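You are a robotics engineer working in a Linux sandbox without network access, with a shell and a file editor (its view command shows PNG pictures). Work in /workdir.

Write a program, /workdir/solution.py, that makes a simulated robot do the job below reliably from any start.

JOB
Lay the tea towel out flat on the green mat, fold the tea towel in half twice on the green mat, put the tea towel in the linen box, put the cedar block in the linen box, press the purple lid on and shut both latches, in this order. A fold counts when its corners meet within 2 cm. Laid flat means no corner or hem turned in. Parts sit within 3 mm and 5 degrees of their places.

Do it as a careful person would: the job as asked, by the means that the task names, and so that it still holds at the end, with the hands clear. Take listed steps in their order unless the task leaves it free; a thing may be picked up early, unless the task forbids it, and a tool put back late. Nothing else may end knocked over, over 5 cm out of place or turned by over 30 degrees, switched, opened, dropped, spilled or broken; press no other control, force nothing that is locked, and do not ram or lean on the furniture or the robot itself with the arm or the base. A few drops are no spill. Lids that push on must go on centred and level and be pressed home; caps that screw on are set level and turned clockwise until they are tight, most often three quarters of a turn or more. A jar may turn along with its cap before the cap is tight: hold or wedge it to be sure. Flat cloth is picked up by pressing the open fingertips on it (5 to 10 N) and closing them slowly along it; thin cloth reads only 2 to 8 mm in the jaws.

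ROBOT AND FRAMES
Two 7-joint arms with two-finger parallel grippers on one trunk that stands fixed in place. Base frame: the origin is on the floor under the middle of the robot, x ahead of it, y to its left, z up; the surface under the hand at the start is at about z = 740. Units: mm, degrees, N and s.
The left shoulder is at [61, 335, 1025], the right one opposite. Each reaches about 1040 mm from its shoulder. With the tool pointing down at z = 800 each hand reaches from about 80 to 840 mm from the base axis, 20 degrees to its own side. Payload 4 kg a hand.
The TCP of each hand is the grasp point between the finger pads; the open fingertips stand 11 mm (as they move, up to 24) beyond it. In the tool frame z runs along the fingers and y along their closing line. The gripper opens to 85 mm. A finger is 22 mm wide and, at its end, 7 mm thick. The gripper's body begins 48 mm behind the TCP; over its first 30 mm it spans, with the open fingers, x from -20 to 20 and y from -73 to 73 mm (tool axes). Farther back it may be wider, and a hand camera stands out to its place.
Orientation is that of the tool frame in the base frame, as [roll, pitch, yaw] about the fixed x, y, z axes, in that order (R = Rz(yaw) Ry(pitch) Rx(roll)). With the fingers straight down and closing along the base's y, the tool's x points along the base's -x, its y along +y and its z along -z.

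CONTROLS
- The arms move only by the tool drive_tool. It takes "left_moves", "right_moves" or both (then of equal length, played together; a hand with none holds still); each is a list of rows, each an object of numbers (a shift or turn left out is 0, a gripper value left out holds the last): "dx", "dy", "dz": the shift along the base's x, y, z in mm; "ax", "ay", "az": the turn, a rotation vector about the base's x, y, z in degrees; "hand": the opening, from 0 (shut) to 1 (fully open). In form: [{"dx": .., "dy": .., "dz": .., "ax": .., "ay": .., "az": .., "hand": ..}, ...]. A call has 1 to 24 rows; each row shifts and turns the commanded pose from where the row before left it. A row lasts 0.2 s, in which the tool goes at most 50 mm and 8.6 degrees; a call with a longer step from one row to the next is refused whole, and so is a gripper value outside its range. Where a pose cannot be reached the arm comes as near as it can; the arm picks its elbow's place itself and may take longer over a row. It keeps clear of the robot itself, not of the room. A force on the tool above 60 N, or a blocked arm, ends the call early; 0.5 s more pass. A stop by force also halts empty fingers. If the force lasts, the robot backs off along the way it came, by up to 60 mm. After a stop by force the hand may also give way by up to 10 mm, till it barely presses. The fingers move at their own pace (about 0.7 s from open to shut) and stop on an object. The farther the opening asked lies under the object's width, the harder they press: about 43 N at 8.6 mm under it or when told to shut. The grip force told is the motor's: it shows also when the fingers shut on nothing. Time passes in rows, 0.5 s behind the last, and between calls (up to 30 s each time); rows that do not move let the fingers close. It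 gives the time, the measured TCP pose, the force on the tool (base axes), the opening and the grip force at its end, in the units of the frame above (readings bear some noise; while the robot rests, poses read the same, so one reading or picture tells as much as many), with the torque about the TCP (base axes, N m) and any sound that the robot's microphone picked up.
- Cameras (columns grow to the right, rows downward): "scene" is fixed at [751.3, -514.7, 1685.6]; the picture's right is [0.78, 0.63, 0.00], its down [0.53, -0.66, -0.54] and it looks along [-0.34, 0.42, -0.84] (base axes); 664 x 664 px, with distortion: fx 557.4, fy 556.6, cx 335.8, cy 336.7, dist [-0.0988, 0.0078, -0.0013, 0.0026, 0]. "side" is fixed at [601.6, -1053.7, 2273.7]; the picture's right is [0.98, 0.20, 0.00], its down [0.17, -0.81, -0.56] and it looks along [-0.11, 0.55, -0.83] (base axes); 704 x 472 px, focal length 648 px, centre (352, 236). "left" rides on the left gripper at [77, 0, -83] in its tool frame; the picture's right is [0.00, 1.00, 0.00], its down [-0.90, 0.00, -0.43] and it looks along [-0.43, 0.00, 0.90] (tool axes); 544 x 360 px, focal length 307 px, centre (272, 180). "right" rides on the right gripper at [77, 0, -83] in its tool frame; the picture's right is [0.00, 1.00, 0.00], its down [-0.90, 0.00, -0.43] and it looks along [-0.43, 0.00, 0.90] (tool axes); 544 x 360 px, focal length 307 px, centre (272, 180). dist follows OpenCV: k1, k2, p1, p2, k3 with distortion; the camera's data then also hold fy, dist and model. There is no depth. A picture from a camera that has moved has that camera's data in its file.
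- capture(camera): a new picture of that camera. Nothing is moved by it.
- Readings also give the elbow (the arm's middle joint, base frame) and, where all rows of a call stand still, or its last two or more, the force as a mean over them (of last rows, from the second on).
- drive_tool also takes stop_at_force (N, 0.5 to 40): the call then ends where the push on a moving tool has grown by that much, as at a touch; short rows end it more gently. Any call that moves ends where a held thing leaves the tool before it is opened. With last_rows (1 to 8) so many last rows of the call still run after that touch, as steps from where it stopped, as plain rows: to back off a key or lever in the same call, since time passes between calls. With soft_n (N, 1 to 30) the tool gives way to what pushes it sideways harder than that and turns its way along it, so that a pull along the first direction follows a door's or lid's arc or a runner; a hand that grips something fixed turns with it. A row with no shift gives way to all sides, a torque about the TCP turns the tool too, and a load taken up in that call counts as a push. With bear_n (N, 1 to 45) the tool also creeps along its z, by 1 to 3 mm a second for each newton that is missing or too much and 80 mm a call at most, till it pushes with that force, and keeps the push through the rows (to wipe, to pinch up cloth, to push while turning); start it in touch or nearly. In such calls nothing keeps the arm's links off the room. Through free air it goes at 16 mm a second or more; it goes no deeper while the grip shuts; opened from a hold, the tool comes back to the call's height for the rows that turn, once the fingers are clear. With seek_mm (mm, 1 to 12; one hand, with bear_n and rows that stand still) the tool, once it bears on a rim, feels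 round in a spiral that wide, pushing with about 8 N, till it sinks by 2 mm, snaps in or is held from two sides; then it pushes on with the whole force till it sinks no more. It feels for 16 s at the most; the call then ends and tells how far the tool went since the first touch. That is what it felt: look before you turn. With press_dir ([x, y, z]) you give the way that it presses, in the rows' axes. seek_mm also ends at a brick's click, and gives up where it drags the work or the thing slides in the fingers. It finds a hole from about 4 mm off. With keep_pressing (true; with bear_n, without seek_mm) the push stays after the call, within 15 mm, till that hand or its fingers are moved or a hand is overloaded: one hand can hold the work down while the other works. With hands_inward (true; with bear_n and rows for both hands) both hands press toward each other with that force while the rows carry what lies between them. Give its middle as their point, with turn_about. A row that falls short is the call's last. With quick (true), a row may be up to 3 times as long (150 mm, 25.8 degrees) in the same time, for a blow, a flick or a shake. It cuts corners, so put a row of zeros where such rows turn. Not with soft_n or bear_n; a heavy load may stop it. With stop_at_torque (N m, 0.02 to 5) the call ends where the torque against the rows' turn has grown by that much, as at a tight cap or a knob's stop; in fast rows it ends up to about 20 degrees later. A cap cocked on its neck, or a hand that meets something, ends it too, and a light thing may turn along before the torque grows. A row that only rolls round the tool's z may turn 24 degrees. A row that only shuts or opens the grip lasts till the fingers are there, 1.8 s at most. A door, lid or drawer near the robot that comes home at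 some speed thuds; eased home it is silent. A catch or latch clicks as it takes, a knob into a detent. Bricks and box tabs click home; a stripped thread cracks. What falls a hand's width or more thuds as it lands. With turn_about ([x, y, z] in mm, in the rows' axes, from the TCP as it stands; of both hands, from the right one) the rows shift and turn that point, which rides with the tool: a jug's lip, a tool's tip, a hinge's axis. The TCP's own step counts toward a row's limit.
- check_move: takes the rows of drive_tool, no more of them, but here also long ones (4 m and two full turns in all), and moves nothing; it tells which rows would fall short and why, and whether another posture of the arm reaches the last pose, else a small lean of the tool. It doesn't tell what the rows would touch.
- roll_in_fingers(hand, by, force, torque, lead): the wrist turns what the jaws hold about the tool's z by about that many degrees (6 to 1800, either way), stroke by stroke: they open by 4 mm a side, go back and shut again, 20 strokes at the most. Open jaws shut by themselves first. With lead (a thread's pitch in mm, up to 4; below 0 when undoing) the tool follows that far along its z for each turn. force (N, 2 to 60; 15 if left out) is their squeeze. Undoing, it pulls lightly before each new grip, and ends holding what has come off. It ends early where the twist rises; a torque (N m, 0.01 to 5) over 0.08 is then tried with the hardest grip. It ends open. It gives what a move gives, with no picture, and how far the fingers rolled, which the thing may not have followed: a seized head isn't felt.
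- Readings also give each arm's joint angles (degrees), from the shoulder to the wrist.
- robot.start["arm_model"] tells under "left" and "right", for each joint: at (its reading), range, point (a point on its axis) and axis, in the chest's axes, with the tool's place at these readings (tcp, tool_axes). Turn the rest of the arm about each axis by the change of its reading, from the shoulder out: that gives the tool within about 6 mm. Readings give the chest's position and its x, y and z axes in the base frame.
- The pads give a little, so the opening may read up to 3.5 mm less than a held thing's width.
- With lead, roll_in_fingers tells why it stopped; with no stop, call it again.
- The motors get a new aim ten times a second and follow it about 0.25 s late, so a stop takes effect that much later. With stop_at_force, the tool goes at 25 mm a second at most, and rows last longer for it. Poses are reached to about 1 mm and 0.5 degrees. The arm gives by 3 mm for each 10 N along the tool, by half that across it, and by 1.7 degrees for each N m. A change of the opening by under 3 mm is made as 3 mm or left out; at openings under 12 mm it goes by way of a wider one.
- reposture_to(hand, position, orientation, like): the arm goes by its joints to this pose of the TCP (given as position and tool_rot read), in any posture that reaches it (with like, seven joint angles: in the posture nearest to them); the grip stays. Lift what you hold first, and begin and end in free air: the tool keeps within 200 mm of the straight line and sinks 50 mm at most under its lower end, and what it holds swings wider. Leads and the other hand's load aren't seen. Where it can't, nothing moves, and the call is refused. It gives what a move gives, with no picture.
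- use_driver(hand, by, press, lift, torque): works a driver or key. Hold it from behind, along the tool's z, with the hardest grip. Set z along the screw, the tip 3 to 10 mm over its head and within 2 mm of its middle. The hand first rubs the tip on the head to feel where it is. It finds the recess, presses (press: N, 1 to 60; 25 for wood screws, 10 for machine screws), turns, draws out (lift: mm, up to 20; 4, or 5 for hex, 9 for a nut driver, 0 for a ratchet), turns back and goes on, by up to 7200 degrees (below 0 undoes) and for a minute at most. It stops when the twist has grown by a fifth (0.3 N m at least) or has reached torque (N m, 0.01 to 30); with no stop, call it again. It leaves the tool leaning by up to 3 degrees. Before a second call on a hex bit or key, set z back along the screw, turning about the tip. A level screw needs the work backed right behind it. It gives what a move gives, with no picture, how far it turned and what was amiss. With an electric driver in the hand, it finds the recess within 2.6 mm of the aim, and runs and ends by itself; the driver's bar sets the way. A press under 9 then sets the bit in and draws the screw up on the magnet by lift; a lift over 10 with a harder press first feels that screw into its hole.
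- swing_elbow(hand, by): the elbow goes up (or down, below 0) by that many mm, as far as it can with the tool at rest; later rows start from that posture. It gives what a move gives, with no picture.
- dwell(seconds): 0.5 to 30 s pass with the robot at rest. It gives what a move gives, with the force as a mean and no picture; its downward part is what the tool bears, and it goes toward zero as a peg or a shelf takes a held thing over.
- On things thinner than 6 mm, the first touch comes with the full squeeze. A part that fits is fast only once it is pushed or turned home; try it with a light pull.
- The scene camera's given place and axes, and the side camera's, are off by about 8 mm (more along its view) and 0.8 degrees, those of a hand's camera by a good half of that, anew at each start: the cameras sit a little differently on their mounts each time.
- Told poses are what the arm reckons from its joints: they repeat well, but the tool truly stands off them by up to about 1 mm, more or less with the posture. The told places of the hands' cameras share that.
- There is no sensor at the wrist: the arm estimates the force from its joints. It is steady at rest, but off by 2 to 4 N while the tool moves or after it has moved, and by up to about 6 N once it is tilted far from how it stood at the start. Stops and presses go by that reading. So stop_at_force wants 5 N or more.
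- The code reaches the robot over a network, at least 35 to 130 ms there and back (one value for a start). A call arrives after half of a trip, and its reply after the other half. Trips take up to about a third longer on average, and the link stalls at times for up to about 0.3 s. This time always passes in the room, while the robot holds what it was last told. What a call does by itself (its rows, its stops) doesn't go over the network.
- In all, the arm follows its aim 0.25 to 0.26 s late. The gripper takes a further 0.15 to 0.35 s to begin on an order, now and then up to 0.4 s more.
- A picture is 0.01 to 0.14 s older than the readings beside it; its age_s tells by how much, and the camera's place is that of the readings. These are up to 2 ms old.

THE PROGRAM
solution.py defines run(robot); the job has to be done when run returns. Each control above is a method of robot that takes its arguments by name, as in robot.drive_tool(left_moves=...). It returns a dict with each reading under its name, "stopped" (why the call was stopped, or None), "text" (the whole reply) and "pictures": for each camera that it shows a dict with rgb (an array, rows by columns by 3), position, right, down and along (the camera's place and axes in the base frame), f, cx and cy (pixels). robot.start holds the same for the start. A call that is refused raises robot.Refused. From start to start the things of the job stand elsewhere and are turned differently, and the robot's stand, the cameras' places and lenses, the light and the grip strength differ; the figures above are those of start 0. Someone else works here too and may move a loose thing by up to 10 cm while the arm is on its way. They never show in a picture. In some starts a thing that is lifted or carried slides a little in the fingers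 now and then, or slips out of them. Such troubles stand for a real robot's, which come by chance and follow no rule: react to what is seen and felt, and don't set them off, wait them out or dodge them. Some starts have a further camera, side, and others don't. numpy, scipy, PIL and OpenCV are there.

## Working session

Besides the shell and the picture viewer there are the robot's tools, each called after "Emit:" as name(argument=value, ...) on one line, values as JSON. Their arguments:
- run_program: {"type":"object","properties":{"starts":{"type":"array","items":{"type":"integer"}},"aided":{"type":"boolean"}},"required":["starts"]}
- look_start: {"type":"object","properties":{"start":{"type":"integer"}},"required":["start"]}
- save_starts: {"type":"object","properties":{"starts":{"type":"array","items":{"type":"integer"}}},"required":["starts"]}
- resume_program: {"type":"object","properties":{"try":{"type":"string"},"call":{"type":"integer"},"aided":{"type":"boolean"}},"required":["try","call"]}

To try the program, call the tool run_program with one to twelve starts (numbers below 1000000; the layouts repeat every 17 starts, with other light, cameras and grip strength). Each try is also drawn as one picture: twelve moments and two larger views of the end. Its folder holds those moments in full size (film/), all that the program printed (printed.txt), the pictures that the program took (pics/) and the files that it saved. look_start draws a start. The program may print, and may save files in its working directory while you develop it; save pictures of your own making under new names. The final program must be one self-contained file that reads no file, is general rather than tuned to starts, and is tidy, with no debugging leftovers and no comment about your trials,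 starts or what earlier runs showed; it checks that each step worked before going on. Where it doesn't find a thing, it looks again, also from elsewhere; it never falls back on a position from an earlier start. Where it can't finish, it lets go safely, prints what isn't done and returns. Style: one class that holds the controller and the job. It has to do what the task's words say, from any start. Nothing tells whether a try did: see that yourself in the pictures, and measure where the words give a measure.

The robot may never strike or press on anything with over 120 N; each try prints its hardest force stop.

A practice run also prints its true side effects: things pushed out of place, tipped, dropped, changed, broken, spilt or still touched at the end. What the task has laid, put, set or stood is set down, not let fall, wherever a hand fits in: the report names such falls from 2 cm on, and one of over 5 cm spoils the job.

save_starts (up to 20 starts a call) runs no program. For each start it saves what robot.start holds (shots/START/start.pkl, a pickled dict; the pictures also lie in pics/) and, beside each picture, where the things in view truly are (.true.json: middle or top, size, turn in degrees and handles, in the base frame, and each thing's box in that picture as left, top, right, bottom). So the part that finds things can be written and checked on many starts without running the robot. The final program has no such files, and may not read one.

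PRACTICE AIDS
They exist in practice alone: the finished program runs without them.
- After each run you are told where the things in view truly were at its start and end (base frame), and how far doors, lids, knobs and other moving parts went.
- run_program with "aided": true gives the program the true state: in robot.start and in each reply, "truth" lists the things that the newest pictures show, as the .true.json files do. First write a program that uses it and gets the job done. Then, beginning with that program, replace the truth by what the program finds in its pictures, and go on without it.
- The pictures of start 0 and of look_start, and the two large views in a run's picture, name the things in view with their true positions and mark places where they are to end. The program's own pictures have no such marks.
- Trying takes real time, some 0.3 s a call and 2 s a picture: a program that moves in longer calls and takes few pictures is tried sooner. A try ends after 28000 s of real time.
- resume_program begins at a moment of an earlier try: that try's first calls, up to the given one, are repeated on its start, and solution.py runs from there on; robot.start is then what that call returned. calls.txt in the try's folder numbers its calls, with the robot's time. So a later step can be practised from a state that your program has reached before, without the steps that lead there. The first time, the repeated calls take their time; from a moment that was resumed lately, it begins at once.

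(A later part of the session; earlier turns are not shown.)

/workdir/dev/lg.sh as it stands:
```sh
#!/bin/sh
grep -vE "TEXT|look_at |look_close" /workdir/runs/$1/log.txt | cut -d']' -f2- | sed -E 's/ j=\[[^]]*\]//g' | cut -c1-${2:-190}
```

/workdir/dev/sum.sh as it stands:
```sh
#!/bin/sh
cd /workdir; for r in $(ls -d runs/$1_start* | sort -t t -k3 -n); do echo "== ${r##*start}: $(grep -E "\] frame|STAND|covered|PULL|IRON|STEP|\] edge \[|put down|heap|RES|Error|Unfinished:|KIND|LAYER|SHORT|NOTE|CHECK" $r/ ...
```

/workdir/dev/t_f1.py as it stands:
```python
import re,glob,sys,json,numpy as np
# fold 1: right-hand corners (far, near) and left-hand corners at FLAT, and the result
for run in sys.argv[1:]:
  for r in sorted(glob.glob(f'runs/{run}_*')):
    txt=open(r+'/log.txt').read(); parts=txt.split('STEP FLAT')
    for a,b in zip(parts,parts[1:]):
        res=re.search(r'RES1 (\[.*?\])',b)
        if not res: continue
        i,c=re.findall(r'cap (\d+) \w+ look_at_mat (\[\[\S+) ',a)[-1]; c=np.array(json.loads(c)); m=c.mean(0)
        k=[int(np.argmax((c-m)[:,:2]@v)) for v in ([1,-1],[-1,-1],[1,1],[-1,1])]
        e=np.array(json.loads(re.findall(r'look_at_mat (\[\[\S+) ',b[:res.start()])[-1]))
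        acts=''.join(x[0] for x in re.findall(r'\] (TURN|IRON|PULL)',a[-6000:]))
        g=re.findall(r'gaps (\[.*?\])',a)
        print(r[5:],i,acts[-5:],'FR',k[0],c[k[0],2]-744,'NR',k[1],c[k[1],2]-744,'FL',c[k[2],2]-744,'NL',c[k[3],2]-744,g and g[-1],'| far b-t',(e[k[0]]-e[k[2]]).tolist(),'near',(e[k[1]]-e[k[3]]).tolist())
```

Emit:
run_program(starts=[83,84,85,86,87,88,89,90,91,92,93,94], aided=true)

```text
start 83: the program ran to its end; ended at 696 s after 368 calls; force stops 0; side effects: none; picture: runs/069_start83/film.png
truly, at the start (base frame, mm): tea towel middle [728.0, -29.0, 763.0], its own corners [[778.0, 82.0, 741.0], [676.0, -26.0, 741.0], [721.0, -145.0, 741.0], [842.0, -6.0, 741.0]], 25% lying open; green mat top [390.0, -20.0, 743.0], turned -90.0 degrees; linen box top [425.0, -368.0, 744.0], turned -180.0 degrees; cedar block middle [693.0, 212.0, 749.0], turned -49.0 degrees; linen box lid middle [390.0, 338.0, 749.0], turned -180.0 degrees; linen box middle [425.0, -368.0, 775.0], turned -180.0 degrees; linen box left latch middle [589.0, -368.0, 784.0], turned to 118.0 degrees (shut 0.0, open 120.0); linen box right latch middle [262.0, -368.0, 784.0], turned to 118.0 degrees (shut 0.0, open 120.0); tennis ball middle [685.0, -281.0, 778.0], turned 82.0 degrees; ball dish middle [685.0, -281.0, 755.0], turned -98.0 degrees
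truly, at the end (base frame, mm): tea towel middle [439.0, -372.0, 748.0], its own corners [[527.0, -308.0, 746.0], [526.0, -312.0, 744.0], [536.0, -313.0, 750.0], [539.0, -309.0, 744.0]], 27% lying open; green mat top [390.0, -20.0, 743.0], turned -90.0 degrees; linen box top [430.0, -371.0, 744.0], turned 178.0 degrees; cedar block middle [430.0, -372.0, 757.0], turned -65.0 degrees; linen box lid middle [430.0, -371.0, 807.0], turned 179.0 degrees; pawn middle [395.0, 727.0, 760.0], turned -83.0 degrees; die middle [452.0, 727.0, 751.0], turned -85.0 degrees; dice shaker middle [515.0, 727.0, 760.0], turned -87.0 degrees; counter tub middle [452.0, 783.0, 757.0], turned -92.0 degrees; pawn middle [395.0, 783.0, 760.0], turned -97.0 degrees; linen box middle [430.0, -371.0, 775.0], turned 178.0 degrees; linen box left latch middle [575.0, -375.0, 806.0], turned to -0.0 degrees (shut 0.0, open 120.0); card pack middle [512.0, 815.0, 761.0], turned -94.0 degrees; linen box right latch middle [284.0, -367.0, 806.0], turned to -0.0 degrees (shut 0.0, open 120.0); counter tub middle [452.0, 839.0, 757.0], turned -93.0 degrees; yellow t-shirt middle [725.0, -634.0, 776.0], its own corners (two of the hem, then the upper outer ends) [[656.0, -636.0, 745.0], [713.0, -634.0, 745.0], [753.0, -731.0, 745.0], [665.0, -556.0, 750.0]], the middle of its top edge [832.0, -649.0, 746.0], 21% lying open
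truly, parts that move: linen box left latch turns from 0 (shut) to 120 (open) degrees: 118 at the start, -0 to 118.7 on the way, -0 at the end; linen box right latch turns from 0 (shut) to 120 (open) degrees: 118 at the start, -0 to 119.7 on the way, -0 at the end
The job is done.

start 84: the program ran to its end; ended at 519 s after 246 calls; force stops 0; side effects: none; picture: runs/069_start84/film.png
truly, at the start (base frame, mm): tea towel middle [701.0, 41.0, 760.0], its own corners [[709.0, 160.0, 741.0], [646.0, 36.0, 741.0], [686.0, -75.0, 741.0], [786.0, 116.0, 741.0]], 26% lying open; green mat top [440.0, 30.0, 743.0], turned -90.0 degrees; linen box top [475.0, -318.0, 744.0], turned 180.0 degrees; cedar block middle [792.0, 166.0, 749.0], turned -175.0 degrees; linen box lid middle [440.0, 388.0, 749.0], turned 180.0 degrees; linen box middle [475.0, -318.0, 775.0], turned 180.0 degrees; tennis ball middle [690.0, -233.0, 778.0], turned 100.0 degrees; linen box left latch middle [638.0, -318.0, 784.0], turned to 118.0 degrees (shut 0.0, open 120.0); ball dish middle [690.0, -233.0, 755.0], turned -80.0 degrees; linen box right latch middle [312.0, -318.0, 784.0], turned to 118.0 degrees (shut 0.0, open 120.0)
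truly, at the end (base frame, mm): tea towel middle [440.0, 98.0, 755.0], its own corners [[413.0, 112.0, 744.0], [430.0, 74.0, 744.0], [430.0, 73.0, 745.0], [452.0, 80.0, 744.0]], 22% lying open; green mat top [440.0, 30.0, 743.0], turned -90.0 degrees; linen box top [475.0, -318.0, 744.0], turned 180.0 degrees; cedar block middle [792.0, 166.0, 749.0], turned -175.0 degrees; linen box lid middle [440.0, 388.0, 749.0], turned 180.0 degrees; linen box middle [475.0, -318.0, 775.0], turned 180.0 degrees; linen box right latch middle [312.0, -318.0, 784.0], turned to 118.0 degrees (shut 0.0, open 120.0); yellow t-shirt middle [775.0, -584.0, 776.0], its own corners (two of the hem, then the upper outer ends) [[705.0, -586.0, 745.0], [763.0, -584.0, 745.0], [802.0, -681.0, 745.0], [714.0, -506.0, 750.0]], the middle of its top edge [881.0, -600.0, 746.0], 21% lying open; linen box left latch middle [638.0, -318.0, 784.0], turned to 118.0 degrees (shut 0.0, open 120.0); wash basket middle [780.0, -595.0, 777.0], turned -90.0 degrees
truly, parts that move: linen box left latch turns from 0 (shut) to 120 (open) degrees: 118 at the start, 118 to 118 on the way, 118 at the end; linen box right latch turns from 0 (shut) to 120 (open) degrees: 118 at the start, 118 to 118 on the way, 118 at the end

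start 85: the program ran to its end; ended at 586 s after 293 calls; force stops 0; side effects: none; picture: runs/069_start85/film.png
truly, at the start (base frame, mm): tea towel middle [700.0, -63.0, 762.0], its own corners [[757.0, 39.0, 742.0], [650.0, -60.0, 741.0], [682.0, -189.0, 742.0], [801.0, -45.0, 741.0]], 24% lying open; green mat top [390.0, -20.0, 743.0], turned -90.0 degrees; linen box top [425.0, -368.0, 744.0], turned -180.0 degrees; cedar block middle [664.0, 218.0, 749.0], turned -156.0 degrees; linen box lid middle [390.0, 338.0, 749.0], turned -180.0 degrees; linen box middle [425.0, -368.0, 775.0], turned -180.0 degrees; linen box left latch middle [589.0, -368.0, 784.0], turned to 118.0 degrees (shut 0.0, open 120.0); tennis ball middle [656.0, -239.0, 778.0], turned 125.0 degrees; ball dish middle [656.0, -239.0, 755.0], turned -55.0 degrees; linen box right latch middle [262.0, -368.0, 784.0], turned to 118.0 degrees (shut 0.0, open 120.0)
truly, at the end (base frame, mm): tea towel middle [434.0, -363.0, 749.0], its own corners [[522.0, -295.0, 752.0], [523.0, -306.0, 751.0], [525.0, -306.0, 745.0], [528.0, -310.0, 745.0]], 26% lying open; green mat top [390.0, -20.0, 743.0], turned -90.0 degrees; linen box top [425.0, -367.0, 744.0], turned 179.0 degrees; cedar block middle [423.0, -366.0, 757.0], turned 116.0 degrees; linen box lid middle [425.0, -367.0, 807.0], turned 179.0 degrees; pawn middle [395.0, 727.0, 760.0], turned -83.0 degrees; die middle [452.0, 727.0, 751.0], turned -85.0 degrees; dice shaker middle [515.0, 727.0, 760.0], turned -87.0 degrees; counter tub middle [452.0, 783.0, 757.0], turned -92.0 degrees; pawn middle [395.0, 783.0, 760.0], turned -97.0 degrees; linen box middle [425.0, -367.0, 775.0], turned 179.0 degrees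; card pack middle [512.0, 815.0, 761.0], turned -94.0 degrees; linen box left latch middle [570.0, -369.0, 806.0], turned to -0.0 degrees (shut 0.0, open 120.0); linen box right latch middle [279.0, -366.0, 806.0], turned to -0.0 degrees (shut 0.0, open 120.0); counter tub middle [452.0, 839.0, 757.0], turned -93.0 degrees; yellow t-shirt middle [725.0, -634.0, 776.0], its own corners (two of the hem, then the upper outer ends) [[656.0, -636.0, 745.0], [713.0, -634.0, 745.0], [753.0, -731.0, 745.0], [665.0, -556.0, 750.0]], the middle of its top edge [832.0, -649.0, 746.0], 21% lying open
truly, parts that move: linen box left latch turns from 0 (shut) to 120 (open) degrees: 118 at the start, -0 to 118.6 on the way, -0 at the end; linen box right latch turns from 0 (shut) to 120 (open) degrees: 118 at the start, -0 to 120 on the way, -0 at the end; games box right latch turns from 0 (shut) to 120 (open) degrees: 118 at the start, 118 to 118 on the way, 118 at the end
The job is done.

start 86: the program ran to its end; ended at 514 s after 260 calls; force stops 0; side effects: none; picture: runs/069_start86/film.png
truly, at the start (base frame, mm): tea towel middle [680.0, -32.0, 763.0], its own corners [[689.0, 81.0, 742.0], [627.0, -49.0, 741.0], [682.0, -138.0, 741.0], [767.0, 14.0, 742.0]], 20% lying open; green mat top [440.0, 30.0, 743.0], turned -90.0 degrees; linen box top [475.0, -318.0, 744.0], turned -180.0 degrees; cedar block middle [641.0, 254.0, 749.0], turned -107.0 degrees; linen box lid middle [440.0, 388.0, 749.0], turned -180.0 degrees; linen box middle [475.0, -318.0, 775.0], turned -180.0 degrees; linen box right latch middle [312.0, -318.0, 784.0], turned to 118.0 degrees (shut 0.0, open 120.0); linen box left latch middle [639.0, -318.0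, 784.0], turned to 118.0 degrees (shut 0.0, open 120.0); tennis ball middle [700.0, -206.0, 778.0], turned 95.0 degrees; ball dish middle [700.0, -206.0, 755.0], turned -85.0 degrees
truly, at the end (base frame, mm): tea towel middle [485.0, -316.0, 747.0], its own corners [[576.0, -252.0, 745.0], [577.0, -259.0, 744.0], [574.0, -258.0, 750.0], [575.0, -247.0, 746.0]], 26% lying open; green mat top [440.0, 30.0, 743.0], turned -90.0 degrees; linen box top [477.0, -316.0, 744.0], turned -179.0 degrees; cedar block middle [477.0, -318.0, 757.0], turned 123.0 degrees; linen box lid middle [477.0, -316.0, 807.0], turned -179.0 degrees; pawn middle [445.0, 777.0, 760.0], turned -83.0 degrees; die middle [502.0, 777.0, 751.0], turned -85.0 degrees; dice shaker middle [565.0, 777.0, 760.0], turned -87.0 degrees; pawn middle [445.0, 833.0, 760.0], turned -97.0 degrees; counter tub middle [502.0, 833.0, 757.0], turned -92.0 degrees; linen box right latch middle [331.0, -319.0, 806.0], turned to -0.0 degrees (shut 0.0, open 120.0); linen box middle [477.0, -316.0, 775.0], turned -179.0 degrees; card pack middle [562.0, 865.0, 761.0], turned -94.0 degrees; counter tub middle [502.0, 889.0, 757.0], turned -93.0 degrees; linen box left latch middle [622.0, -314.0, 806.0], turned to -0.0 degrees (shut 0.0, open 120.0); yellow t-shirt middle [775.0, -584.0, 776.0], its own corners (two of the hem, then the upper outer ends) [[706.0, -586.0, 745.0], [763.0, -584.0, 745.0], [803.0, -681.0, 745.0], [714.0, -505.0, 750.0]], the middle of its top edge [882.0, -599.0, 746.0], 21% lying open
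truly, parts that move: linen box right latch turns from 0 (shut) to 120 (open) degrees: 118 at the start, -0 to 119.8 on the way, -0 at the end; linen box left latch turns from 0 (shut) to 120 (open) degrees: 118 at the start, -0 to 118.6 on the way, -0 at the end
The job is done.

start 87: the program ran to its end; ended at 562 s after 296 calls; force stops 0; side effects: none; picture: runs/069_start87/film.png
truly, at the start (base frame, mm): tea towel middle [727.0, -22.0, 760.0], its own corners [[772.0, 93.0, 742.0], [671.0, -14.0, 742.0], [683.0, -144.0, 741.0], [844.0, 28.0, 741.0]], 24% lying open; green mat top [440.0, 30.0, 743.0], turned -90.0 degrees; linen box top [475.0, -318.0, 744.0], turned -180.0 degrees; cedar block middle [697.0, 237.0, 749.0], turned -26.0 degrees; linen box lid middle [440.0, 388.0, 749.0], turned -180.0 degrees; linen box middle [475.0, -318.0, 775.0], turned -180.0 degrees; linen box left latch middle [639.0, -318.0, 784.0], turned to 118.0 degrees (shut 0.0, open 120.0); tennis ball middle [699.0, -259.0, 778.0], turned 104.0 degrees; linen box right latch middle [312.0, -318.0, 784.0], turned to 118.0 degrees (shut 0.0, open 120.0); ball dish middle [699.0, -259.0, 755.0], turned -76.0 degrees
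truly, at the end (base frame, mm): tea towel middle [473.0, -319.0, 749.0], its own corners [[571.0, -263.0, 744.0], [566.0, -303.0, 744.0], [571.0, -266.0, 748.0], [575.0, -258.0, 746.0]], 27% lying open; green mat top [440.0, 30.0, 743.0], turned -90.0 degrees; linen box top [474.0, -315.0, 744.0], turned 178.0 degrees; cedar block middle [475.0, -316.0, 757.0], turned -59.0 degrees; linen box lid middle [474.0, -315.0, 807.0], turned 178.0 degrees; pawn middle [445.0, 777.0, 760.0], turned -83.0 degrees; die middle [502.0, 777.0, 751.0], turned -85.0 degrees; dice shaker middle [565.0, 777.0, 760.0], turned -87.0 degrees; pawn middle [445.0, 833.0, 760.0], turned -97.0 degrees; counter tub middle [502.0, 833.0, 757.0], turned -92.0 degrees; linen box right latch middle [329.0, -311.0, 806.0], turned to -0.0 degrees (shut 0.0, open 120.0); linen box middle [474.0, -315.0, 775.0], turned 178.0 degrees; card pack middle [562.0, 865.0, 761.0], turned -94.0 degrees; counter tub middle [502.0, 889.0, 757.0], turned -93.0 degrees; linen box left latch middle [619.0, -320.0, 806.0], turned to -0.0 degrees (shut 0.0, open 120.0); yellow t-shirt middle [775.0, -584.0, 776.0], its own corners (two of the hem, then the upper outer ends) [[706.0, -586.0, 745.0], [763.0, -584.0, 745.0], [803.0, -681.0, 745.0], [714.0, -505.0, 750.0]], the middle of its top edge [882.0, -599.0, 746.0], 21% lying open
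truly, parts that move: linen box left latch turns from 0 (shut) to 120 (open) degrees: 118 at the start, -0 to 118.6 on the way, -0 at the end; linen box right latch turns from 0 (shut) to 120 (open) degrees: 118 at the start, -0 to 119.5 on the way, -0 at the end
The job is done.

start 88: the program ran to its end; ended at 470 s after 246 calls; force stops 0; side effects: none; picture: runs/069_start88/film.png
truly, at the start (base frame, mm): tea towel middle [712.0, -70.0, 765.0], its own corners [[715.0, 52.0, 742.0], [656.0, -86.0, 742.0], [730.0, -184.0, 741.0], [749.0, 6.0, 741.0]], 21% lying open; green mat top [390.0, -20.0, 743.0], turned -90.0 degrees; linen box top [425.0, -368.0, 744.0], turned -180.0 degrees; cedar block middle [678.0, 266.0, 749.0], turned -152.0 degrees; linen box lid middle [390.0, 338.0, 749.0], turned -180.0 degrees; linen box middle [425.0, -368.0, 775.0], turned -180.0 degrees; linen box left latch middle [589.0, -368.0, 784.0], turned to 118.0 degrees (shut 0.0, open 120.0); linen box right latch middle [262.0, -368.0, 784.0], turned to 118.0 degrees (shut 0.0, open 120.0); tennis ball middle [688.0, -258.0, 778.0], turned 61.0 degrees
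truly, at the end (base frame, mm): tea towel middle [431.0, -354.0, 748.0], its own corners [[535.0, -304.0, 745.0], [534.0, -313.0, 744.0], [532.0, -312.0, 749.0], [532.0, -298.0, 751.0]], 26% lying open; green mat top [390.0, -20.0, 743.0], turned -90.0 degrees; linen box top [424.0, -367.0, 744.0], turned 180.0 degrees; cedar block middle [424.0, -368.0, 756.0], turned 118.0 degrees; linen box lid middle [424.0, -367.0, 807.0], turned 180.0 degrees; pawn middle [395.0, 727.0, 760.0], turned -83.0 degrees; die middle [452.0, 727.0, 751.0], turned -85.0 degrees; dice shaker middle [515.0, 727.0, 760.0], turned -87.0 degrees; counter tub middle [452.0, 783.0, 757.0], turned -92.0 degrees; pawn middle [395.0, 783.0, 760.0], turned -97.0 degrees; linen box middle [424.0, -367.0, 775.0], turned 180.0 degrees; card pack middle [512.0, 815.0, 761.0], turned -94.0 degrees; linen box left latch middle [569.0, -368.0, 806.0], turned to -0.0 degrees (shut 0.0, open 120.0); linen box right latch middle [278.0, -366.0, 806.0], turned to -0.0 degrees (shut 0.0, open 120.0); counter tub middle [452.0, 839.0, 757.0], turned -93.0 degrees; yellow t-shirt middle [725.0, -634.0, 776.0], its own corners (two of the hem, then the upper outer ends) [[656.0, -636.0, 745.0], [713.0, -634.0, 745.0], [753.0, -731.0, 745.0], [665.0, -556.0, 750.0]], the middle of its top edge [832.0, -649.0, 746.0], 21% lying open
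truly, parts that move: linen box left latch turns from 0 (shut) to 120 (open) degrees: 118 at the start, -0 to 118.7 on the way, -0 at the end; linen box right latch turns from 0 (shut) to 120 (open) degrees: 118 at the start, -0 to 120 on the way, -0 at the end
The job is done.

start 89: the program ran to its end; ended at 500 s after 264 calls; force stops 0; side effects: none; picture: runs/069_start89/film.png
truly, at the start (base frame, mm): tea towel middle [728.0, 49.0, 762.0], its own corners [[764.0, 155.0, 741.0], [674.0, 38.0, 742.0], [698.0, -61.0, 741.0], [778.0, 97.0, 742.0]], 18% lying open; green mat top [390.0, 30.0, 743.0], turned -90.0 degrees; linen box top [425.0, -318.0, 744.0], turned -180.0 degrees; cedar block middle [720.0, 334.0, 749.0], turned -77.0 degrees; linen box lid middle [390.0, 388.0, 749.0], turned -180.0 degrees; linen box middle [425.0, -318.0, 775.0], turned -180.0 degrees; linen box left latch middle [589.0, -318.0, 784.0], turned to 118.0 degrees (shut 0.0, open 120.0); linen box right latch middle [262.0, -318.0, 784.0], turned to 118.0 degrees (shut 0.0, open 120.0); tennis ball middle [703.0, -185.0, 778.0], turned 106.0 degrees; ball dish middle [703.0, -185.0, 755.0], turned -74.0 degrees
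truly, at the end (base frame, mm): tea towel middle [431.0, -322.0, 748.0], its own corners [[529.0, -263.0, 744.0], [526.0, -273.0, 744.0], [529.0, -270.0, 750.0], [528.0, -260.0, 751.0]], 26% lying open; green mat top [390.0, 30.0, 743.0], turned -90.0 degrees; linen box top [424.0, -317.0, 744.0], turned 180.0 degrees; cedar block middle [429.0, -318.0, 757.0], turned -60.0 degrees; linen box lid middle [424.0, -317.0, 807.0], turned 180.0 degrees; pawn middle [395.0, 777.0, 760.0], turned -83.0 degrees; die middle [452.0, 777.0, 751.0], turned -85.0 degrees; dice shaker middle [515.0, 777.0, 760.0], turned -87.0 degrees; counter tub middle [452.0, 833.0, 757.0], turned -92.0 degrees; pawn middle [395.0, 833.0, 760.0], turned -97.0 degrees; linen box middle [424.0, -317.0, 775.0], turned 180.0 degrees; card pack middle [512.0, 865.0, 761.0], turned -94.0 degrees; linen box left latch middle [570.0, -318.0, 806.0], turned to -0.0 degrees (shut 0.0, open 120.0); yellow t-shirt middle [725.0, -584.0, 776.0], its own corners (two of the hem, then the upper outer ends) [[656.0, -586.0, 745.0], [713.0, -584.0, 745.0], [753.0, -681.0, 745.0], [664.0, -506.0, 750.0]], the middle of its top edge [832.0, -599.0, 746.0], 21% lying open; linen box right latch middle [279.0, -316.0, 806.0], turned to -0.0 degrees (shut 0.0, open 120.0); counter tub middle [452.0, 889.0, 757.0], turned -93.0 degrees
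truly, parts that move: linen box left latch turns from 0 (shut) to 120 (open) degrees: 118 at the start, -0 to 118.6 on the way, -0 at the end; linen box right latch turns from 0 (shut) to 120 (open) degrees: 118 at the start, -0 to 119.8 on the way, -0 at the end
The job is done.

start 90: the program ran to its end; ended at 488 s after 249 calls; force stops 0; side effects: none; picture: runs/069_start90/film.png
truly, at the start (base frame, mm): tea towel middle [771.0, -15.0, 762.0], its own corners [[732.0, 114.0, 742.0], [717.0, -35.0, 741.0], [834.0, -85.0, 741.0], [838.0, 52.0, 741.0]], 23% lying open; green mat top [490.0, 30.0, 743.0], turned -90.0 degrees; linen box top [525.0, -318.0, 744.0], turned 180.0 degrees; cedar block middle [746.0, 441.0, 749.0], turned -73.0 degrees; linen box lid middle [490.0, 388.0, 749.0], turned 180.0 degrees; linen box right latch middle [362.0, -318.0, 784.0], turned to 118.0 degrees (shut 0.0, open 120.0); linen box middle [525.0, -318.0, 775.0], turned 180.0 degrees; linen box left latch middle [688.0, -318.0, 784.0], turned to 118.0 degrees (shut 0.0, open 120.0); pawn middle [495.0, 777.0, 760.0], turned -83.0 degrees
truly, at the end (base frame, mm): tea towel middle [482.0, 33.0, 744.0], its own corners [[625.0, 227.0, 750.0], [610.0, -158.0, 758.0], [343.0, -163.0, 744.0], [354.0, 228.0, 754.0]], 99% lying open; green mat top [490.0, 30.0, 743.0], turned -90.0 degrees; linen box top [525.0, -318.0, 744.0], turned 180.0 degrees; cedar block middle [746.0, 441.0, 749.0], turned -73.0 degrees; linen box lid middle [490.0, 388.0, 749.0], turned 180.0 degrees; tennis ball middle [750.0, -274.0, 778.0], turned 108.0 degrees; linen box left latch middle [688.0, -318.0, 784.0], turned to 118.0 degrees (shut 0.0, open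 120.0); ball dish middle [750.0, -274.0, 755.0], turned -72.0 degrees; linen box middle [525.0, -318.0, 775.0], turned 180.0 degrees; linen box right latch middle [362.0, -318.0, 784.0], turned to 118.0 degrees (shut 0.0, open 120.0)
truly, parts that move: linen box right latch turns from 0 (shut) to 120 (open) degrees: 118 at the start, 118 to 118 on the way, 118 at the end; linen box left latch turns from 0 (shut) to 120 (open) degrees: 118 at the start, 118 to 118 on the way, 118 at the end

start 91: the program ran to its end; ended at 543 s after 280 calls; force stops 0; side effects: none; picture: runs/069_start91/film.png
truly, at the start (base frame, mm): tea towel middle [680.0, -46.0, 761.0], its own corners [[730.0, 59.0, 742.0], [624.0, -48.0, 741.0], [655.0, -152.0, 741.0], [780.0, -15.0, 741.0]], 22% lying open; green mat top [390.0, -20.0, 743.0], turned -90.0 degrees; linen box top [425.0, -368.0, 744.0], turned -180.0 degrees; cedar block middle [782.0, 122.0, 749.0], turned 177.0 degrees; linen box lid middle [390.0, 338.0, 749.0], turned -180.0 degrees; tennis ball middle [650.0, -253.0, 778.0], turned 85.0 degrees; linen box left latch middle [589.0, -368.0, 784.0], turned to 118.0 degrees (shut 0.0, open 120.0); linen box middle [425.0, -368.0, 775.0], turned -180.0 degrees; ball dish middle [650.0, -253.0, 755.0], turned -95.0 degrees; linen box right latch middle [262.0, -368.0, 784.0], turned to 118.0 degrees (shut 0.0, open 120.0)
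truly, at the end (base frame, mm): tea towel middle [437.0, -349.0, 749.0], its own corners [[518.0, -287.0, 746.0], [523.0, -295.0, 744.0], [534.0, -296.0, 752.0], [528.0, -286.0, 744.0]], 25% lying open; cedar block middle [427.0, -369.0, 756.0], turned 120.0 degrees; linen box lid middle [428.0, -367.0, 807.0], turned -179.0 degrees; pawn middle [395.0, 727.0, 760.0], turned -83.0 degrees; die middle [452.0, 727.0, 751.0], turned -85.0 degrees; dice shaker middle [515.0, 727.0, 760.0], turned -87.0 degrees; counter tub middle [452.0, 783.0, 757.0], turned -92.0 degrees; pawn middle [395.0, 783.0, 760.0], turned -97.0 degrees; linen box middle [428.0, -367.0, 775.0], turned -179.0 degrees; card pack middle [512.0, 815.0, 761.0], turned -94.0 degrees; linen box right latch middle [283.0, -370.0, 806.0], turned to -0.0 degrees (shut 0.0, open 120.0); linen box left latch middle [573.0, -364.0, 806.0], turned to -0.0 degrees (shut 0.0, open 120.0); counter tub middle [452.0, 839.0, 757.0], turned -93.0 degrees; yellow t-shirt middle [725.0, -634.0, 776.0], its own corners (two of the hem, then the upper outer ends) [[656.0, -636.0, 745.0], [713.0, -634.0, 745.0], [753.0, -731.0, 745.0], [665.0, -556.0, 750.0]], the middle of its top edge [832.0, -649.0, 746.0], 21% lying open; wooden insert middle [635.0, 795.0, 759.0], turned -91.0 degrees; wash basket middle [730.0, -645.0, 777.0], turned -90.0 degrees
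truly, parts that move: linen box left latch turns from 0 (shut) to 120 (open) degrees: 118 at the start, -0 to 118.7 on the way, -0 at the end; linen box right latch turns from 0 (shut) to 120 (open) degrees: 118 at the start, -0 to 119.8 on the way, -0 at the end
The job is done.

start 92: the program ran to its end; ended at 511 s after 266 calls; force stops 0; side effects: none; picture: runs/069_start92/film.png
truly, at the start (base frame, mm): tea towel middle [682.0, -51.0, 761.0], its own corners [[666.0, 73.0, 742.0], [637.0, -73.0, 741.0], [721.0, -180.0, 741.0], [779.0, 17.0, 741.0]], 25% lying open; green mat top [390.0, -20.0, 743.0], turned -90.0 degrees; linen box top [425.0, -368.0, 744.0], turned -180.0 degrees; cedar block middle [571.0, 340.0, 749.0], turned -98.0 degrees; linen box lid middle [390.0, 338.0, 749.0], turned -180.0 degrees; linen box middle [425.0, -368.0, 775.0], turned -180.0 degrees; linen box left latch middle [589.0, -368.0, 784.0], turned to 118.0 degrees (shut 0.0, open 120.0); tennis ball middle [667.0, -262.0, 778.0], turned 104.0 degrees; linen box right latch middle [262.0, -368.0, 784.0], turned to 118.0 degrees (shut 0.0, open 120.0); ball dish middle [667.0, -262.0, 755.0], turned -76.0 degrees
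truly, at the end (base frame, mm): tea towel middle [440.0, -367.0, 748.0], its own corners [[538.0, -316.0, 746.0], [538.0, -322.0, 744.0], [534.0, -312.0, 749.0], [536.0, -305.0, 744.0]], 25% lying open; green mat top [390.0, -20.0, 743.0], turned -90.0 degrees; linen box top [425.0, -366.0, 744.0], turned 179.0 degrees; cedar block middle [422.0, -368.0, 756.0], turned 114.0 degrees; linen box lid middle [425.0, -366.0, 807.0], turned 179.0 degrees; pawn middle [395.0, 727.0, 760.0], turned -83.0 degrees; die middle [452.0, 727.0, 751.0], turned -85.0 degrees; dice shaker middle [515.0, 727.0, 760.0], turned -87.0 degrees; counter tub middle [452.0, 783.0, 757.0], turned -92.0 degrees; pawn middle [395.0, 783.0, 760.0], turned -97.0 degrees; linen box middle [425.0, -366.0, 775.0], turned 179.0 degrees; card pack middle [512.0, 815.0, 761.0], turned -94.0 degrees; linen box left latch middle [570.0, -368.0, 806.0], turned to -0.0 degrees (shut 0.0, open 120.0); counter tub middle [452.0, 839.0, 757.0], turned -93.0 degrees; linen box right latch middle [280.0, -364.0, 806.0], turned to -0.0 degrees (shut 0.0, open 120.0); yellow t-shirt middle [725.0, -634.0, 776.0], its own corners (two of the hem, then the upper outer ends) [[656.0, -636.0, 745.0], [713.0, -634.0, 745.0], [753.0, -731.0, 745.0], [665.0, -556.0, 750.0]], the middle of its top edge [832.0, -649.0, 746.0], 21% lying open
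truly, parts that move: linen box left latch turns from 0 (shut) to 120 (open) degrees: 118 at the start, -0 to 118.6 on the way, -0 at the end; linen box right latch turns from 0 (shut) to 120 (open) degrees: 118 at the start, -0 to 120 on the way, -0 at the end
The job is done.

start 93: the program ran to its end; ended at 532 s after 279 calls; force stops 0; side effects: none; picture: runs/069_start93/film.png
truly, at the start (base frame, mm): tea towel middle [728.0, -6.0, 761.0], its own corners [[729.0, 116.0, 741.0], [679.0, -24.0, 741.0], [741.0, -135.0, 741.0], [809.0, 41.0, 741.0]], 24% lying open; green mat top [440.0, -20.0, 743.0], turned -90.0 degrees; linen box top [475.0, -368.0, 744.0], turned -180.0 degrees; cedar block middle [841.0, 236.0, 749.0], turned 114.0 degrees; linen box lid middle [440.0, 338.0, 749.0], turned -180.0 degrees; linen box middle [475.0, -368.0, 775.0], turned -180.0 degrees; linen box right latch middle [312.0, -368.0, 784.0], turned to 118.0 degrees (shut 0.0, open 120.0); pawn middle [445.0, 727.0, 760.0], turned -83.0 degrees; die middle [502.0, 727.0, 751.0], turned -85.0 degrees; pawn middle [445.0, 783.0, 760.0], turned -97.0 degrees; linen box left latch middle [639.0, -368.0, 784.0], turned to 118.0 degrees (shut 0.0, open 120.0); counter tub middle [502.0, 783.0, 757.0], turned -92.0 degrees; dice shaker middle [565.0, 727.0, 760.0], turned -87.0 degrees
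truly, at the end (base frame, mm): tea towel middle [474.0, -368.0, 749.0], its own corners [[573.0, -313.0, 745.0], [573.0, -320.0, 744.0], [569.0, -310.0, 748.0], [570.0, -304.0, 745.0]], 25% lying open; green mat top [440.0, -20.0, 743.0], turned -90.0 degrees; linen box top [474.0, -367.0, 744.0], turned 179.0 degrees; cedar block middle [472.0, -365.0, 757.0], turned 29.0 degrees; linen box lid middle [474.0, -367.0, 807.0], turned 179.0 degrees; pawn middle [445.0, 727.0, 760.0], turned -83.0 degrees; die middle [502.0, 727.0, 751.0], turned -85.0 degrees; pawn middle [445.0, 783.0, 760.0], turned -97.0 degrees; dice shaker middle [565.0, 727.0, 760.0], turned -87.0 degrees; counter tub middle [502.0, 783.0, 757.0], turned -92.0 degrees; linen box right latch middle [329.0, -363.0, 806.0], turned to -0.0 degrees (shut 0.0, open 120.0); linen box middle [474.0, -367.0, 775.0], turned 179.0 degrees; card pack middle [562.0, 815.0, 761.0], turned -94.0 degrees; counter tub middle [502.0, 839.0, 757.0], turned -93.0 degrees; linen box left latch middle [619.0, -370.0, 806.0], turned to -0.0 degrees (shut 0.0, open 120.0); sand timer middle [562.0, 895.0, 761.0], turned -86.0 degrees
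truly, parts that move: linen box right latch turns from 0 (shut) to 120 (open) degrees: 118 at the start, -0 to 120 on the way, -0 at the end; linen box left latch turns from 0 (shut) to 120 (open) degrees: 118 at the start, -0 to 118.7 on the way, -0 at the end
The job is done.

start 94: the program ran to its end; ended at 533 s after 270 calls; force stops 0; side effects: none; picture: runs/069_start94/film.png
truly, at the start (base frame, mm): tea towel middle [687.0, -49.0, 761.0], its own corners [[744.0, 52.0, 742.0], [634.0, -41.0, 741.0], [675.0, -171.0, 741.0], [787.0, -7.0, 741.0]], 25% lying open; green mat top [390.0, -20.0, 743.0], turned -90.0 degrees; linen box top [425.0, -368.0, 744.0], turned 180.0 degrees; cedar block middle [697.0, 321.0, 749.0], turned -44.0 degrees; linen box lid middle [390.0, 338.0, 749.0], turned 180.0 degrees; linen box middle [425.0, -368.0, 775.0], turned 180.0 degrees; linen box right latch middle [262.0, -368.0, 784.0], turned to 118.0 degrees (shut 0.0, open 120.0); linen box left latch middle [588.0, -368.0, 784.0], turned to 118.0 degrees (shut 0.0, open 120.0); tennis ball middle [663.0, -299.0, 778.0], turned 114.0 degrees; ball dish middle [663.0, -299.0, 755.0], turned -66.0 degrees
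truly, at the end (base frame, mm): tea towel middle [463.0, -13.0, 754.0], its own corners [[337.0, -115.0, 748.0], [516.0, 169.0, 748.0], [329.0, 78.0, 749.0], [563.0, -184.0, 764.0]], 47% lying open; green mat top [390.0, -20.0, 743.0], turned -90.0 degrees; linen box top [425.0, -368.0, 744.0], turned 180.0 degrees; cedar block middle [697.0, 321.0, 749.0], turned -44.0 degrees; linen box lid middle [390.0, 338.0, 749.0], turned 180.0 degrees; linen box middle [425.0, -368.0, 775.0], turned 180.0 degrees; linen box left latch middle [588.0, -368.0, 784.0], turned to 118.0 degrees (shut 0.0, open 120.0); linen box right latch middle [262.0, -368.0, 784.0], turned to 118.0 degrees (shut 0.0, open 120.0); yellow t-shirt middle [725.0, -634.0, 776.0], its own corners (two of the hem, then the upper outer ends) [[655.0, -636.0, 745.0], [713.0, -634.0, 745.0], [752.0, -731.0, 745.0], [664.0, -556.0, 750.0]], the middle of its top edge [831.0, -650.0, 746.0], 21% lying open; wash basket middle [730.0, -645.0, 777.0], turned -90.0 degrees; tennis ball middle [663.0, -299.0, 778.0], turned 114.0 degrees; ball dish middle [663.0, -299.0, 755.0], turned -66.0 degrees
truly, parts that move: linen box right latch turns from 0 (shut) to 120 (open) degrees: 118 at the start, 118 to 118 on the way, 118 at the end; linen box left latch turns from 0 (shut) to 120 (open) degrees: 118 at the start, 118 to 118 on the way, 118 at the end
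```

```bash
cd /workdir && sh dev/sum.sh 069 1000
```

```text
== 83: 28 find th|50 heap|d28 l77 s80|K3|d7 l2 s102|I|d9 l1 s102|K3|d2 l0 s102|I|d1 l-0 s102|sr5|K3|d1 l-0 s103|sr3|301 FLAT|348 F1 True|RES1 [3,9]|351 CHECK [284,202] 98|cl3|cr0|380 F2 True|RES2 [3,13,6,17,17]|384 CHECK [204,144] 98|cl8|cr228|427 IN True|434 CHECK stripes 3230 3230 [141,40]|RES3 [3,8,12,13,13]|434 lay the|467 put the|NOTE stopped in row 19 (right hand)|SHORT right|623 press t|SHORT left|692 shut bo|RES5 [4,7,12,11,13]|
== 84: 32 find th|37 heap|122 put down ['left']|d11 l51 s93|K3|d3 l0 s102|sr10|K3|d2 l15 s100|P|d3 l6 s101|sr2|318 FLAT|357 F1 True|RES1 [20,6]|360 CHECK [285,203] 98|cl0|cr0|389 F2 True|RES2 [12,4,19,7,19]|394 CHECK [206,143] 96|cl1018|cr428|LAYER LEFT [5,5]|423 IN False|423 put down []|RES0 [27,18,37,13,37]|460 put down ['left']|502 put down ['left']|    if s.now['time_s'] > s.limit: raise TimeoutError|TimeoutError|
== 85: 28 find th|32 heap|d13 l44 s84|K3|d9 l1 s100|P|d4 l15 s100|I|d3 l14 s100|K3|d3 l5 s101|sr4|263 FLAT|305 F1 True|RES1 [4,5]|308 CHECK [286,204] 98|cl0|cr0|338 F2 True|RES2 [15,7,15,7,15]|344 CHECK [207,146] 96|SHORT right|cl0|cr292|383 IN True|390 CHECK stripes 2886 2871 [141,39]|RES3 [9,5,18,8,18]|390 lay the|421 put the|SHORT right|510 press t|SHORT left|582 shut bo|RES5 [11,5,17,6,17]|
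== 86: 25 find th|29 heap|d14 l70 s78|K3|d5 l-0 s103|I|d3 l-1 s103|sr1|198 FLAT|231 F1 True|RES1 [3,11]|235 CHECK [286,203] 98|cl0|cr0|267 F2 True|RES2 [2,11,11,20,20]|270 CHECK [205,143] 96|cl2|cr232|310 IN True|316 CHECK stripes 2867 2813 [139,39]|RES3 [7,10,5,7,12]|316 lay the|348 put the|SHORT right|439 press t|SHORT left|510 shut bo|RES5 [7,11,5,6,12]|
== 87: 25 find th|29 heap|d10 l60 s78|K3|d12 l15 s99|K3|d3 l0 s102|sr9|K3|d3 l2 s102|sr1|254 FLAT|293 F1 True|RES1 [5,3]|296 CHECK [283,203] 98|cl0|cr2|326 F2 True|RES2 [5,1,11,16,16]|329 CHECK [207,144] 96|cl1|cr228|368 IN True|375 CHECK stripes 3075 3075 [138,40]|RES3 [41,9,7,38,47]|375 lay the|405 put the|SHORT right|490 press t|SHORT left|558 shut bo|RES5 [40,9,6,37,45]|
== 88: 20 find th|24 heap|d19 l65 s78|K3|d3 l8 s101|sr1|160 FLAT|192 F1 True|RES1 [3,9]|195 CHECK [285,201] 97|cl0|cr0|224 F2 True|RES2 [2,6,13,13,13]|227 CHECK [202,143] 98|cl0|cr345|266 IN True|272 CHECK stripes 2117 2050 [138,38]|RES3 [8,14,9,5,16]|272 lay the|305 put the|NOTE stopped in row 7 (left hand): |SHORT right|397 press t|SHORT left|466 shut bo|RES5 [9,14,9,5,16]|
== 89: 26 find th|30 heap|d8 l48 s83|K3|d3 l-1 s103|sr3|184 FLAT|225 F1 True|RES1 [4,8]|227 CHECK [288,204] 97|cl0|cr0|256 F2 True|RES2 [4,9,9,20,20]|261 CHECK [207,147] 96|SHORT right|cl31|cr442|300 IN True|307 CHECK stripes 2665 2665 [140,38]|RES3 [10,7,7,10,14]|307 lay the|338 put the|SHORT right|425 press t|SHORT left|496 shut bo|RES5 [10,10,7,7,14]|
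== 90: 35 find th|39 heap|d16 l51 s80|K3|d8 l-1 s103|I|d9 l-1 s103|K3|d2 l9 s100|P|d2 l1 s101|sr4|244 FLAT|278 F1 True|RES1 [30,13]|281 CHECK [287,204] 97|SHORT right|cl505|cr0|LAYER LEFT [2,2]|SHORT right|cl377|cr1|LAYER LEFT [2,4]|SHORT left|cl553|cr0|LAYER LEFT [2,3]|324 F2 False|324 put down []|RES1 [57,17]|331 CHECK [271,204] 95|d18 l59 s81|K3|d7 l4 s102|sr11|    if s.now['time_s'] > s.limit: raise TimeoutError|TimeoutError|
== 91: 24 find th|SHORT right|SHORT right|SHORT right|SHORT right|50 heap|d16 l60 s82|K3|d6 l0 s101|P|d3 l6 s101|sr2|219 FLAT|252 F1 True|RES1 [5,15]|255 CHECK [287,204] 97|cl0|cr0|285 F2 True|RES2 [2,10,6,13,14]|289 CHECK [210,146] 96|cl0|cr72|329 IN True|337 CHECK stripes 2906 2821 [139,41]|RES3 [3,15,12,21,21]|337 lay the|376 put the|NOTE stopped in row 7 (left hand): |SHORT right|468 press t|SHORT left|539 shut bo|RES5 [9,14,10,13,19]|
== 92: 23 find th|38 heap|d9 l83 s82|K3|d7 l8 s100|sr3|195 FLAT|238 F1 True|RES1 [3,23]|240 CHECK [284,202] 98|cl0|cr0|270 F2 True|RES2 [2,18,6,23,23]|274 CHECK [205,141] 95|SHORT right|cl0|cr322|312 IN True|318 CHECK stripes 3037 2984 [137,39]|RES3 [5,8,10,11,15]|318 lay the|351 put the|SHORT right|437 press t|SHORT left|507 shut bo|RES5 [6,8,11,11,17]|
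== 93: 38 find th|43 heap|d14 l51 s83|K3|d3 l2 s102|sr0|197 FLAT|233 F1 True|RES1 [2,5]|236 CHECK [288,204] 97|cl0|cr0|265 F2 True|RES2 [2,2,9,12,12]|271 CHECK [205,144] 98|cl0|cr153|308 IN True|316 CHECK stripes 2760 2745 [134,38]|RES3 [7,6,9,11,16]|316 lay the|349 put the|NOTE stopped in row 1 (left hand): |SHORT right|458 press t|SHORT left|528 shut bo|RES5 [7,6,9,11,16]|
== 94: 25 find th|29 heap|d15 l62 s79|K3|d2 l3 s101|sr3|191 FLAT|232 F1 True|RES1 [3,2]|235 CHECK [281,202] 98|cl0|cr0|263 F2 True|RES2 [3,6,12,16,16]|266 CHECK [202,143] 98|NOTE stopped in row 6 (right hand):|cl697|LAYER LEFT [9,0]|294 IN False|294 put down []|RES0 [11,6,5,14,16]|    if s.now['time_s'] > s.limit: raise TimeoutError|TimeoutError|
```

```bash
cd /workdir && cp -r src src_069; sh dev/lg.sh 069_start94 260 | sed -n '/STEP F2/,/STEP IN/p' | cut -c1-260; for n in 83 88 91 93; do grep NOTE runs/069_start$n/log.txt | cut -c1-200; done
```

```text
 STEP F2 True
 cap 32 left look_at_mat [[248,60,747],[251,59,745],[254,55,761],[248,54,758]] 0.3 761.0
 RES2 [3.7, 6.8, 12.5, 16.8, 16.8]
 CHECK [202.2, 143.4] 98.0
 side left [270.6, 62.7] [265.7, 59.6]
 side right [375.1, 63.8] [376.1, 62.8]
 pressed L [266,36,765,181,0,-4] z=764.6 F=[-0.9,1.7,10.7] w=58.3 g=2 R [386,43,765,-179,-28,-3] z=765.0 F=[-4.7,1.0,10.7] w=59.5 g=3 
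 swept L [267,15,770,181,0,-6] z=770.5 F=[1.2,8.1,18.9] w=11.5 g=21 R [390,24,770,-179,-28,-5] z=769.9 F=[-2.5,10.3,12.4] w=7.9 g=5 
 NOTE stopped in row 6 (right hand): the held thing left the tool; the commanded pose is now the measured one
 cap 36 left layer_left [[249,-24,803],[253,-24,793],[251,-20,811],[246,-22,808]] 0.2 826.0
 covered left 697
 LAYER LEFT [9.6, 0.0]
 cap 37 scene back [[249,38,744],[255,32,744],[252,45,752],[247,45,747]] 0.2 773.0
 STEP IN False
[530s 1165r] NOTE stopped in row 19 (right hand): the held thing left the tool; the commanded pose is now the measured one
[327s 908r] NOTE stopped in row 7 (left hand): the held thing left the tool; the commanded pose is now the measured one
[397s 921r] NOTE stopped in row 7 (left hand): the held thing left the tool; the commanded pose is now the measured one
[368s 954r] NOTE stopped in row 1 (left hand): the held thing left the tool; the commanded pose is now the measured one
```

```bash
cd /workdir && python3 dev/t_f1.py 069 | cut -c1-170; grep -vE "look_at |look_close|TEXT" runs/069_start90/log.txt | sed -n '/STEP F1/,/STEP F2/p' | cut -d']' -f2- | cut -c1-250 | head -24
```

```text
069_start83 38 TITIT FR 2 14 NR 1 0 FL 6 NL 0 [0.0, 0.5, 1.5, 1.8] | far b-t [4, -1, -9] near [2, -3, -1]
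069_start84 32 TTP FR 0 6 NR 3 0 FL 13 NL 1 [1.5, 1.5, 2.5, 4.0] | far b-t [12, 0, -16] near [5, -3, -2]
069_start85 27 TPIT FR 1 9 NR 2 0 FL 0 NL 0 [1.4, 1.0, 0.0, 0.0] | far b-t [-2, -4, -2] near [-5, -2, -1]
069_start86 22 TI FR 2 5 NR 1 1 FL 11 NL 0 [2.1, 1.0, 0.0, 1.4] | far b-t [7, -2, -9] near [3, -1, -2]
069_start87 30 TTT FR 2 8 NR 1 1 FL 0 NL 4 [1.1, 2.2, 1.6, 0.5] | far b-t [3, 2, -1] near [2, -2, -5]
069_start88 21 T FR 2 15 NR 1 2 FL 2 NL 0 [1.1, 1.8, 3.6, 0.0] | far b-t [9, -4, -1] near [-1, -2, -2]
069_start89 21 T FR 2 8 NR 1 0 FL 0 NL 2 [3.1, 1.0, 1.6, 2.1] | far b-t [4, -7, -1] near [4, 0, -2]
069_start90 27 TITP FR 1 14 NR 2 0 FL 2 NL 9 [3.5, 0.5, 2.2, 2.0] | far b-t [-21, -21, -7] near [-9, -2, -10]
069_start91 25 TP FR 2 3 NR 1 0 FL 10 NL 1 [3.0, 2.2, 1.5, 2.8] | far b-t [9, -1, -12] near [4, 1, -4]
069_start92 21 T FR 2 10 NR 1 2 FL 17 NL 0 [1.1, 3.5, 0.0, 1.0] | far b-t [19, 0, -14] near [3, -1, -2]
069_start93 21 T FR 2 7 NR 1 0 FL 0 NL 0 [2.2, 2.7, 1.0, 1.4] | far b-t [4, -4, 0] near [2, 1, -1]
069_start94 21 T FR 2 9 NR 1 0 FL 0 NL 0 [0.7, 3.0, 1.0, 1.1] | far b-t [2, -1, -1] near [2, -3, -1]
 STEP F1 True
 cap 32 left look_at_mat [[626,73,751],[605,52,744],[348,66,745],[357,68,755]] 0.5 757.0
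 RES1 [30.5, 13.6]
 CHECK [287.7, 204.1] 97.9
 side left [632.5, 61.5] [628.0, 60.6]
 side right [631.8, -91.6] [626.9, -87.6]
 pressed L [609,61,765,90,-2,0] z=765.1 F=[-2.2,5.0,11.2] w=49.3 g=2 j=[15,60,-22,63,20,61,52] R [609,-88,765,-270,-2,0] z=764.8 F=[-3.7,-5.2,11.5] w=49.3 g=3 j=[26,56,6,68,-7,57,-108] 
 swept L [592,59,769,90,-5,-1] z=769.0 F=[2.6,2.7,11.0] w=2.5 g=16 j=[14,60,-23,65,19,62,52] R [592,-87,768,-271,-5,1] z=768.4 F=[3.7,-2.8,10.5] w=3.2 g=38 j=[25,56,5,68,-8,59,-108] 
 SHORT right [556.1, -87.4, 828.9, -270.2, -5.4, 0.2] err [-4.6, -1.3, -9.0, 0.1, -0.4, -0.7] [28, 48, 6, 75, -8, 62, -109] [551.5, -88.7, 819.9, -270.1, -5.8, -0.5]
 cap 35 left layer_left [[553,67,826],[587,14,744],[350,64,746],[364,64,755]] 0.4 831.0
 covered left 505
 cap 36 right layer_left [[553,67,826],[587,14,744],[350,64,746],[364,64,755]] 0.4 831.0
 covered right 0
 LAYER LEFT [2.2, 2.5]
 cap 37 scene back [[628,65,744],[588,14,744],[351,59,747],[367,58,756]] 0.5 764.0
 pressed L [606,61,765,90,-2,0] z=764.9 F=[-1.5,6.1,11.0] w=49.0 g=2 j=[15,60,-21,65,20,59,51] R [605,-87,765,-270,-2,1] z=765.0 F=[-3.6,-6.1,10.8] w=49.0 g=4 j=[26,56,7,69,-8,56,-107] 
 swept L [591,61,768,90,-5,0] z=768.2 F=[6.8,4.6,9.6] w=4.0 g=8 j=[15,60,-22,65,19,62,51] R [589,-87,768,-270,-5,1] z=768.4 F=[5.0,-4.0,9.6] w=4.7 g=10 j=[26,55,6,70,-9,58,-107] 
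 SHORT right [552.1, -87.4, 828.9, -270.2, -5.4, 0.4] err [-5.7, -1.4, -8.1, 0.1, -0.8, -0.2] [28, 48, 7, 76, -9, 61, -108] [546.4, -88.8, 820.8, -270.1, -6.2, 0.2]
 cap 38 left layer_left [[545,62,797],[586,9,744],[351,57,747],[367,57,756]] 0.4 823.0
 covered left 377
 cap 39 right layer_left [[545,62,797],[586,9,744],[351,57,747],[367,57,756]] 0.4 823.0
 covered right 1
 LAYER LEFT [2.2, 4.0]
 cap 40 scene back [[609,65,748],[590,13,744],[351,57,747],[367,57,756]] 0.5 764.0
```

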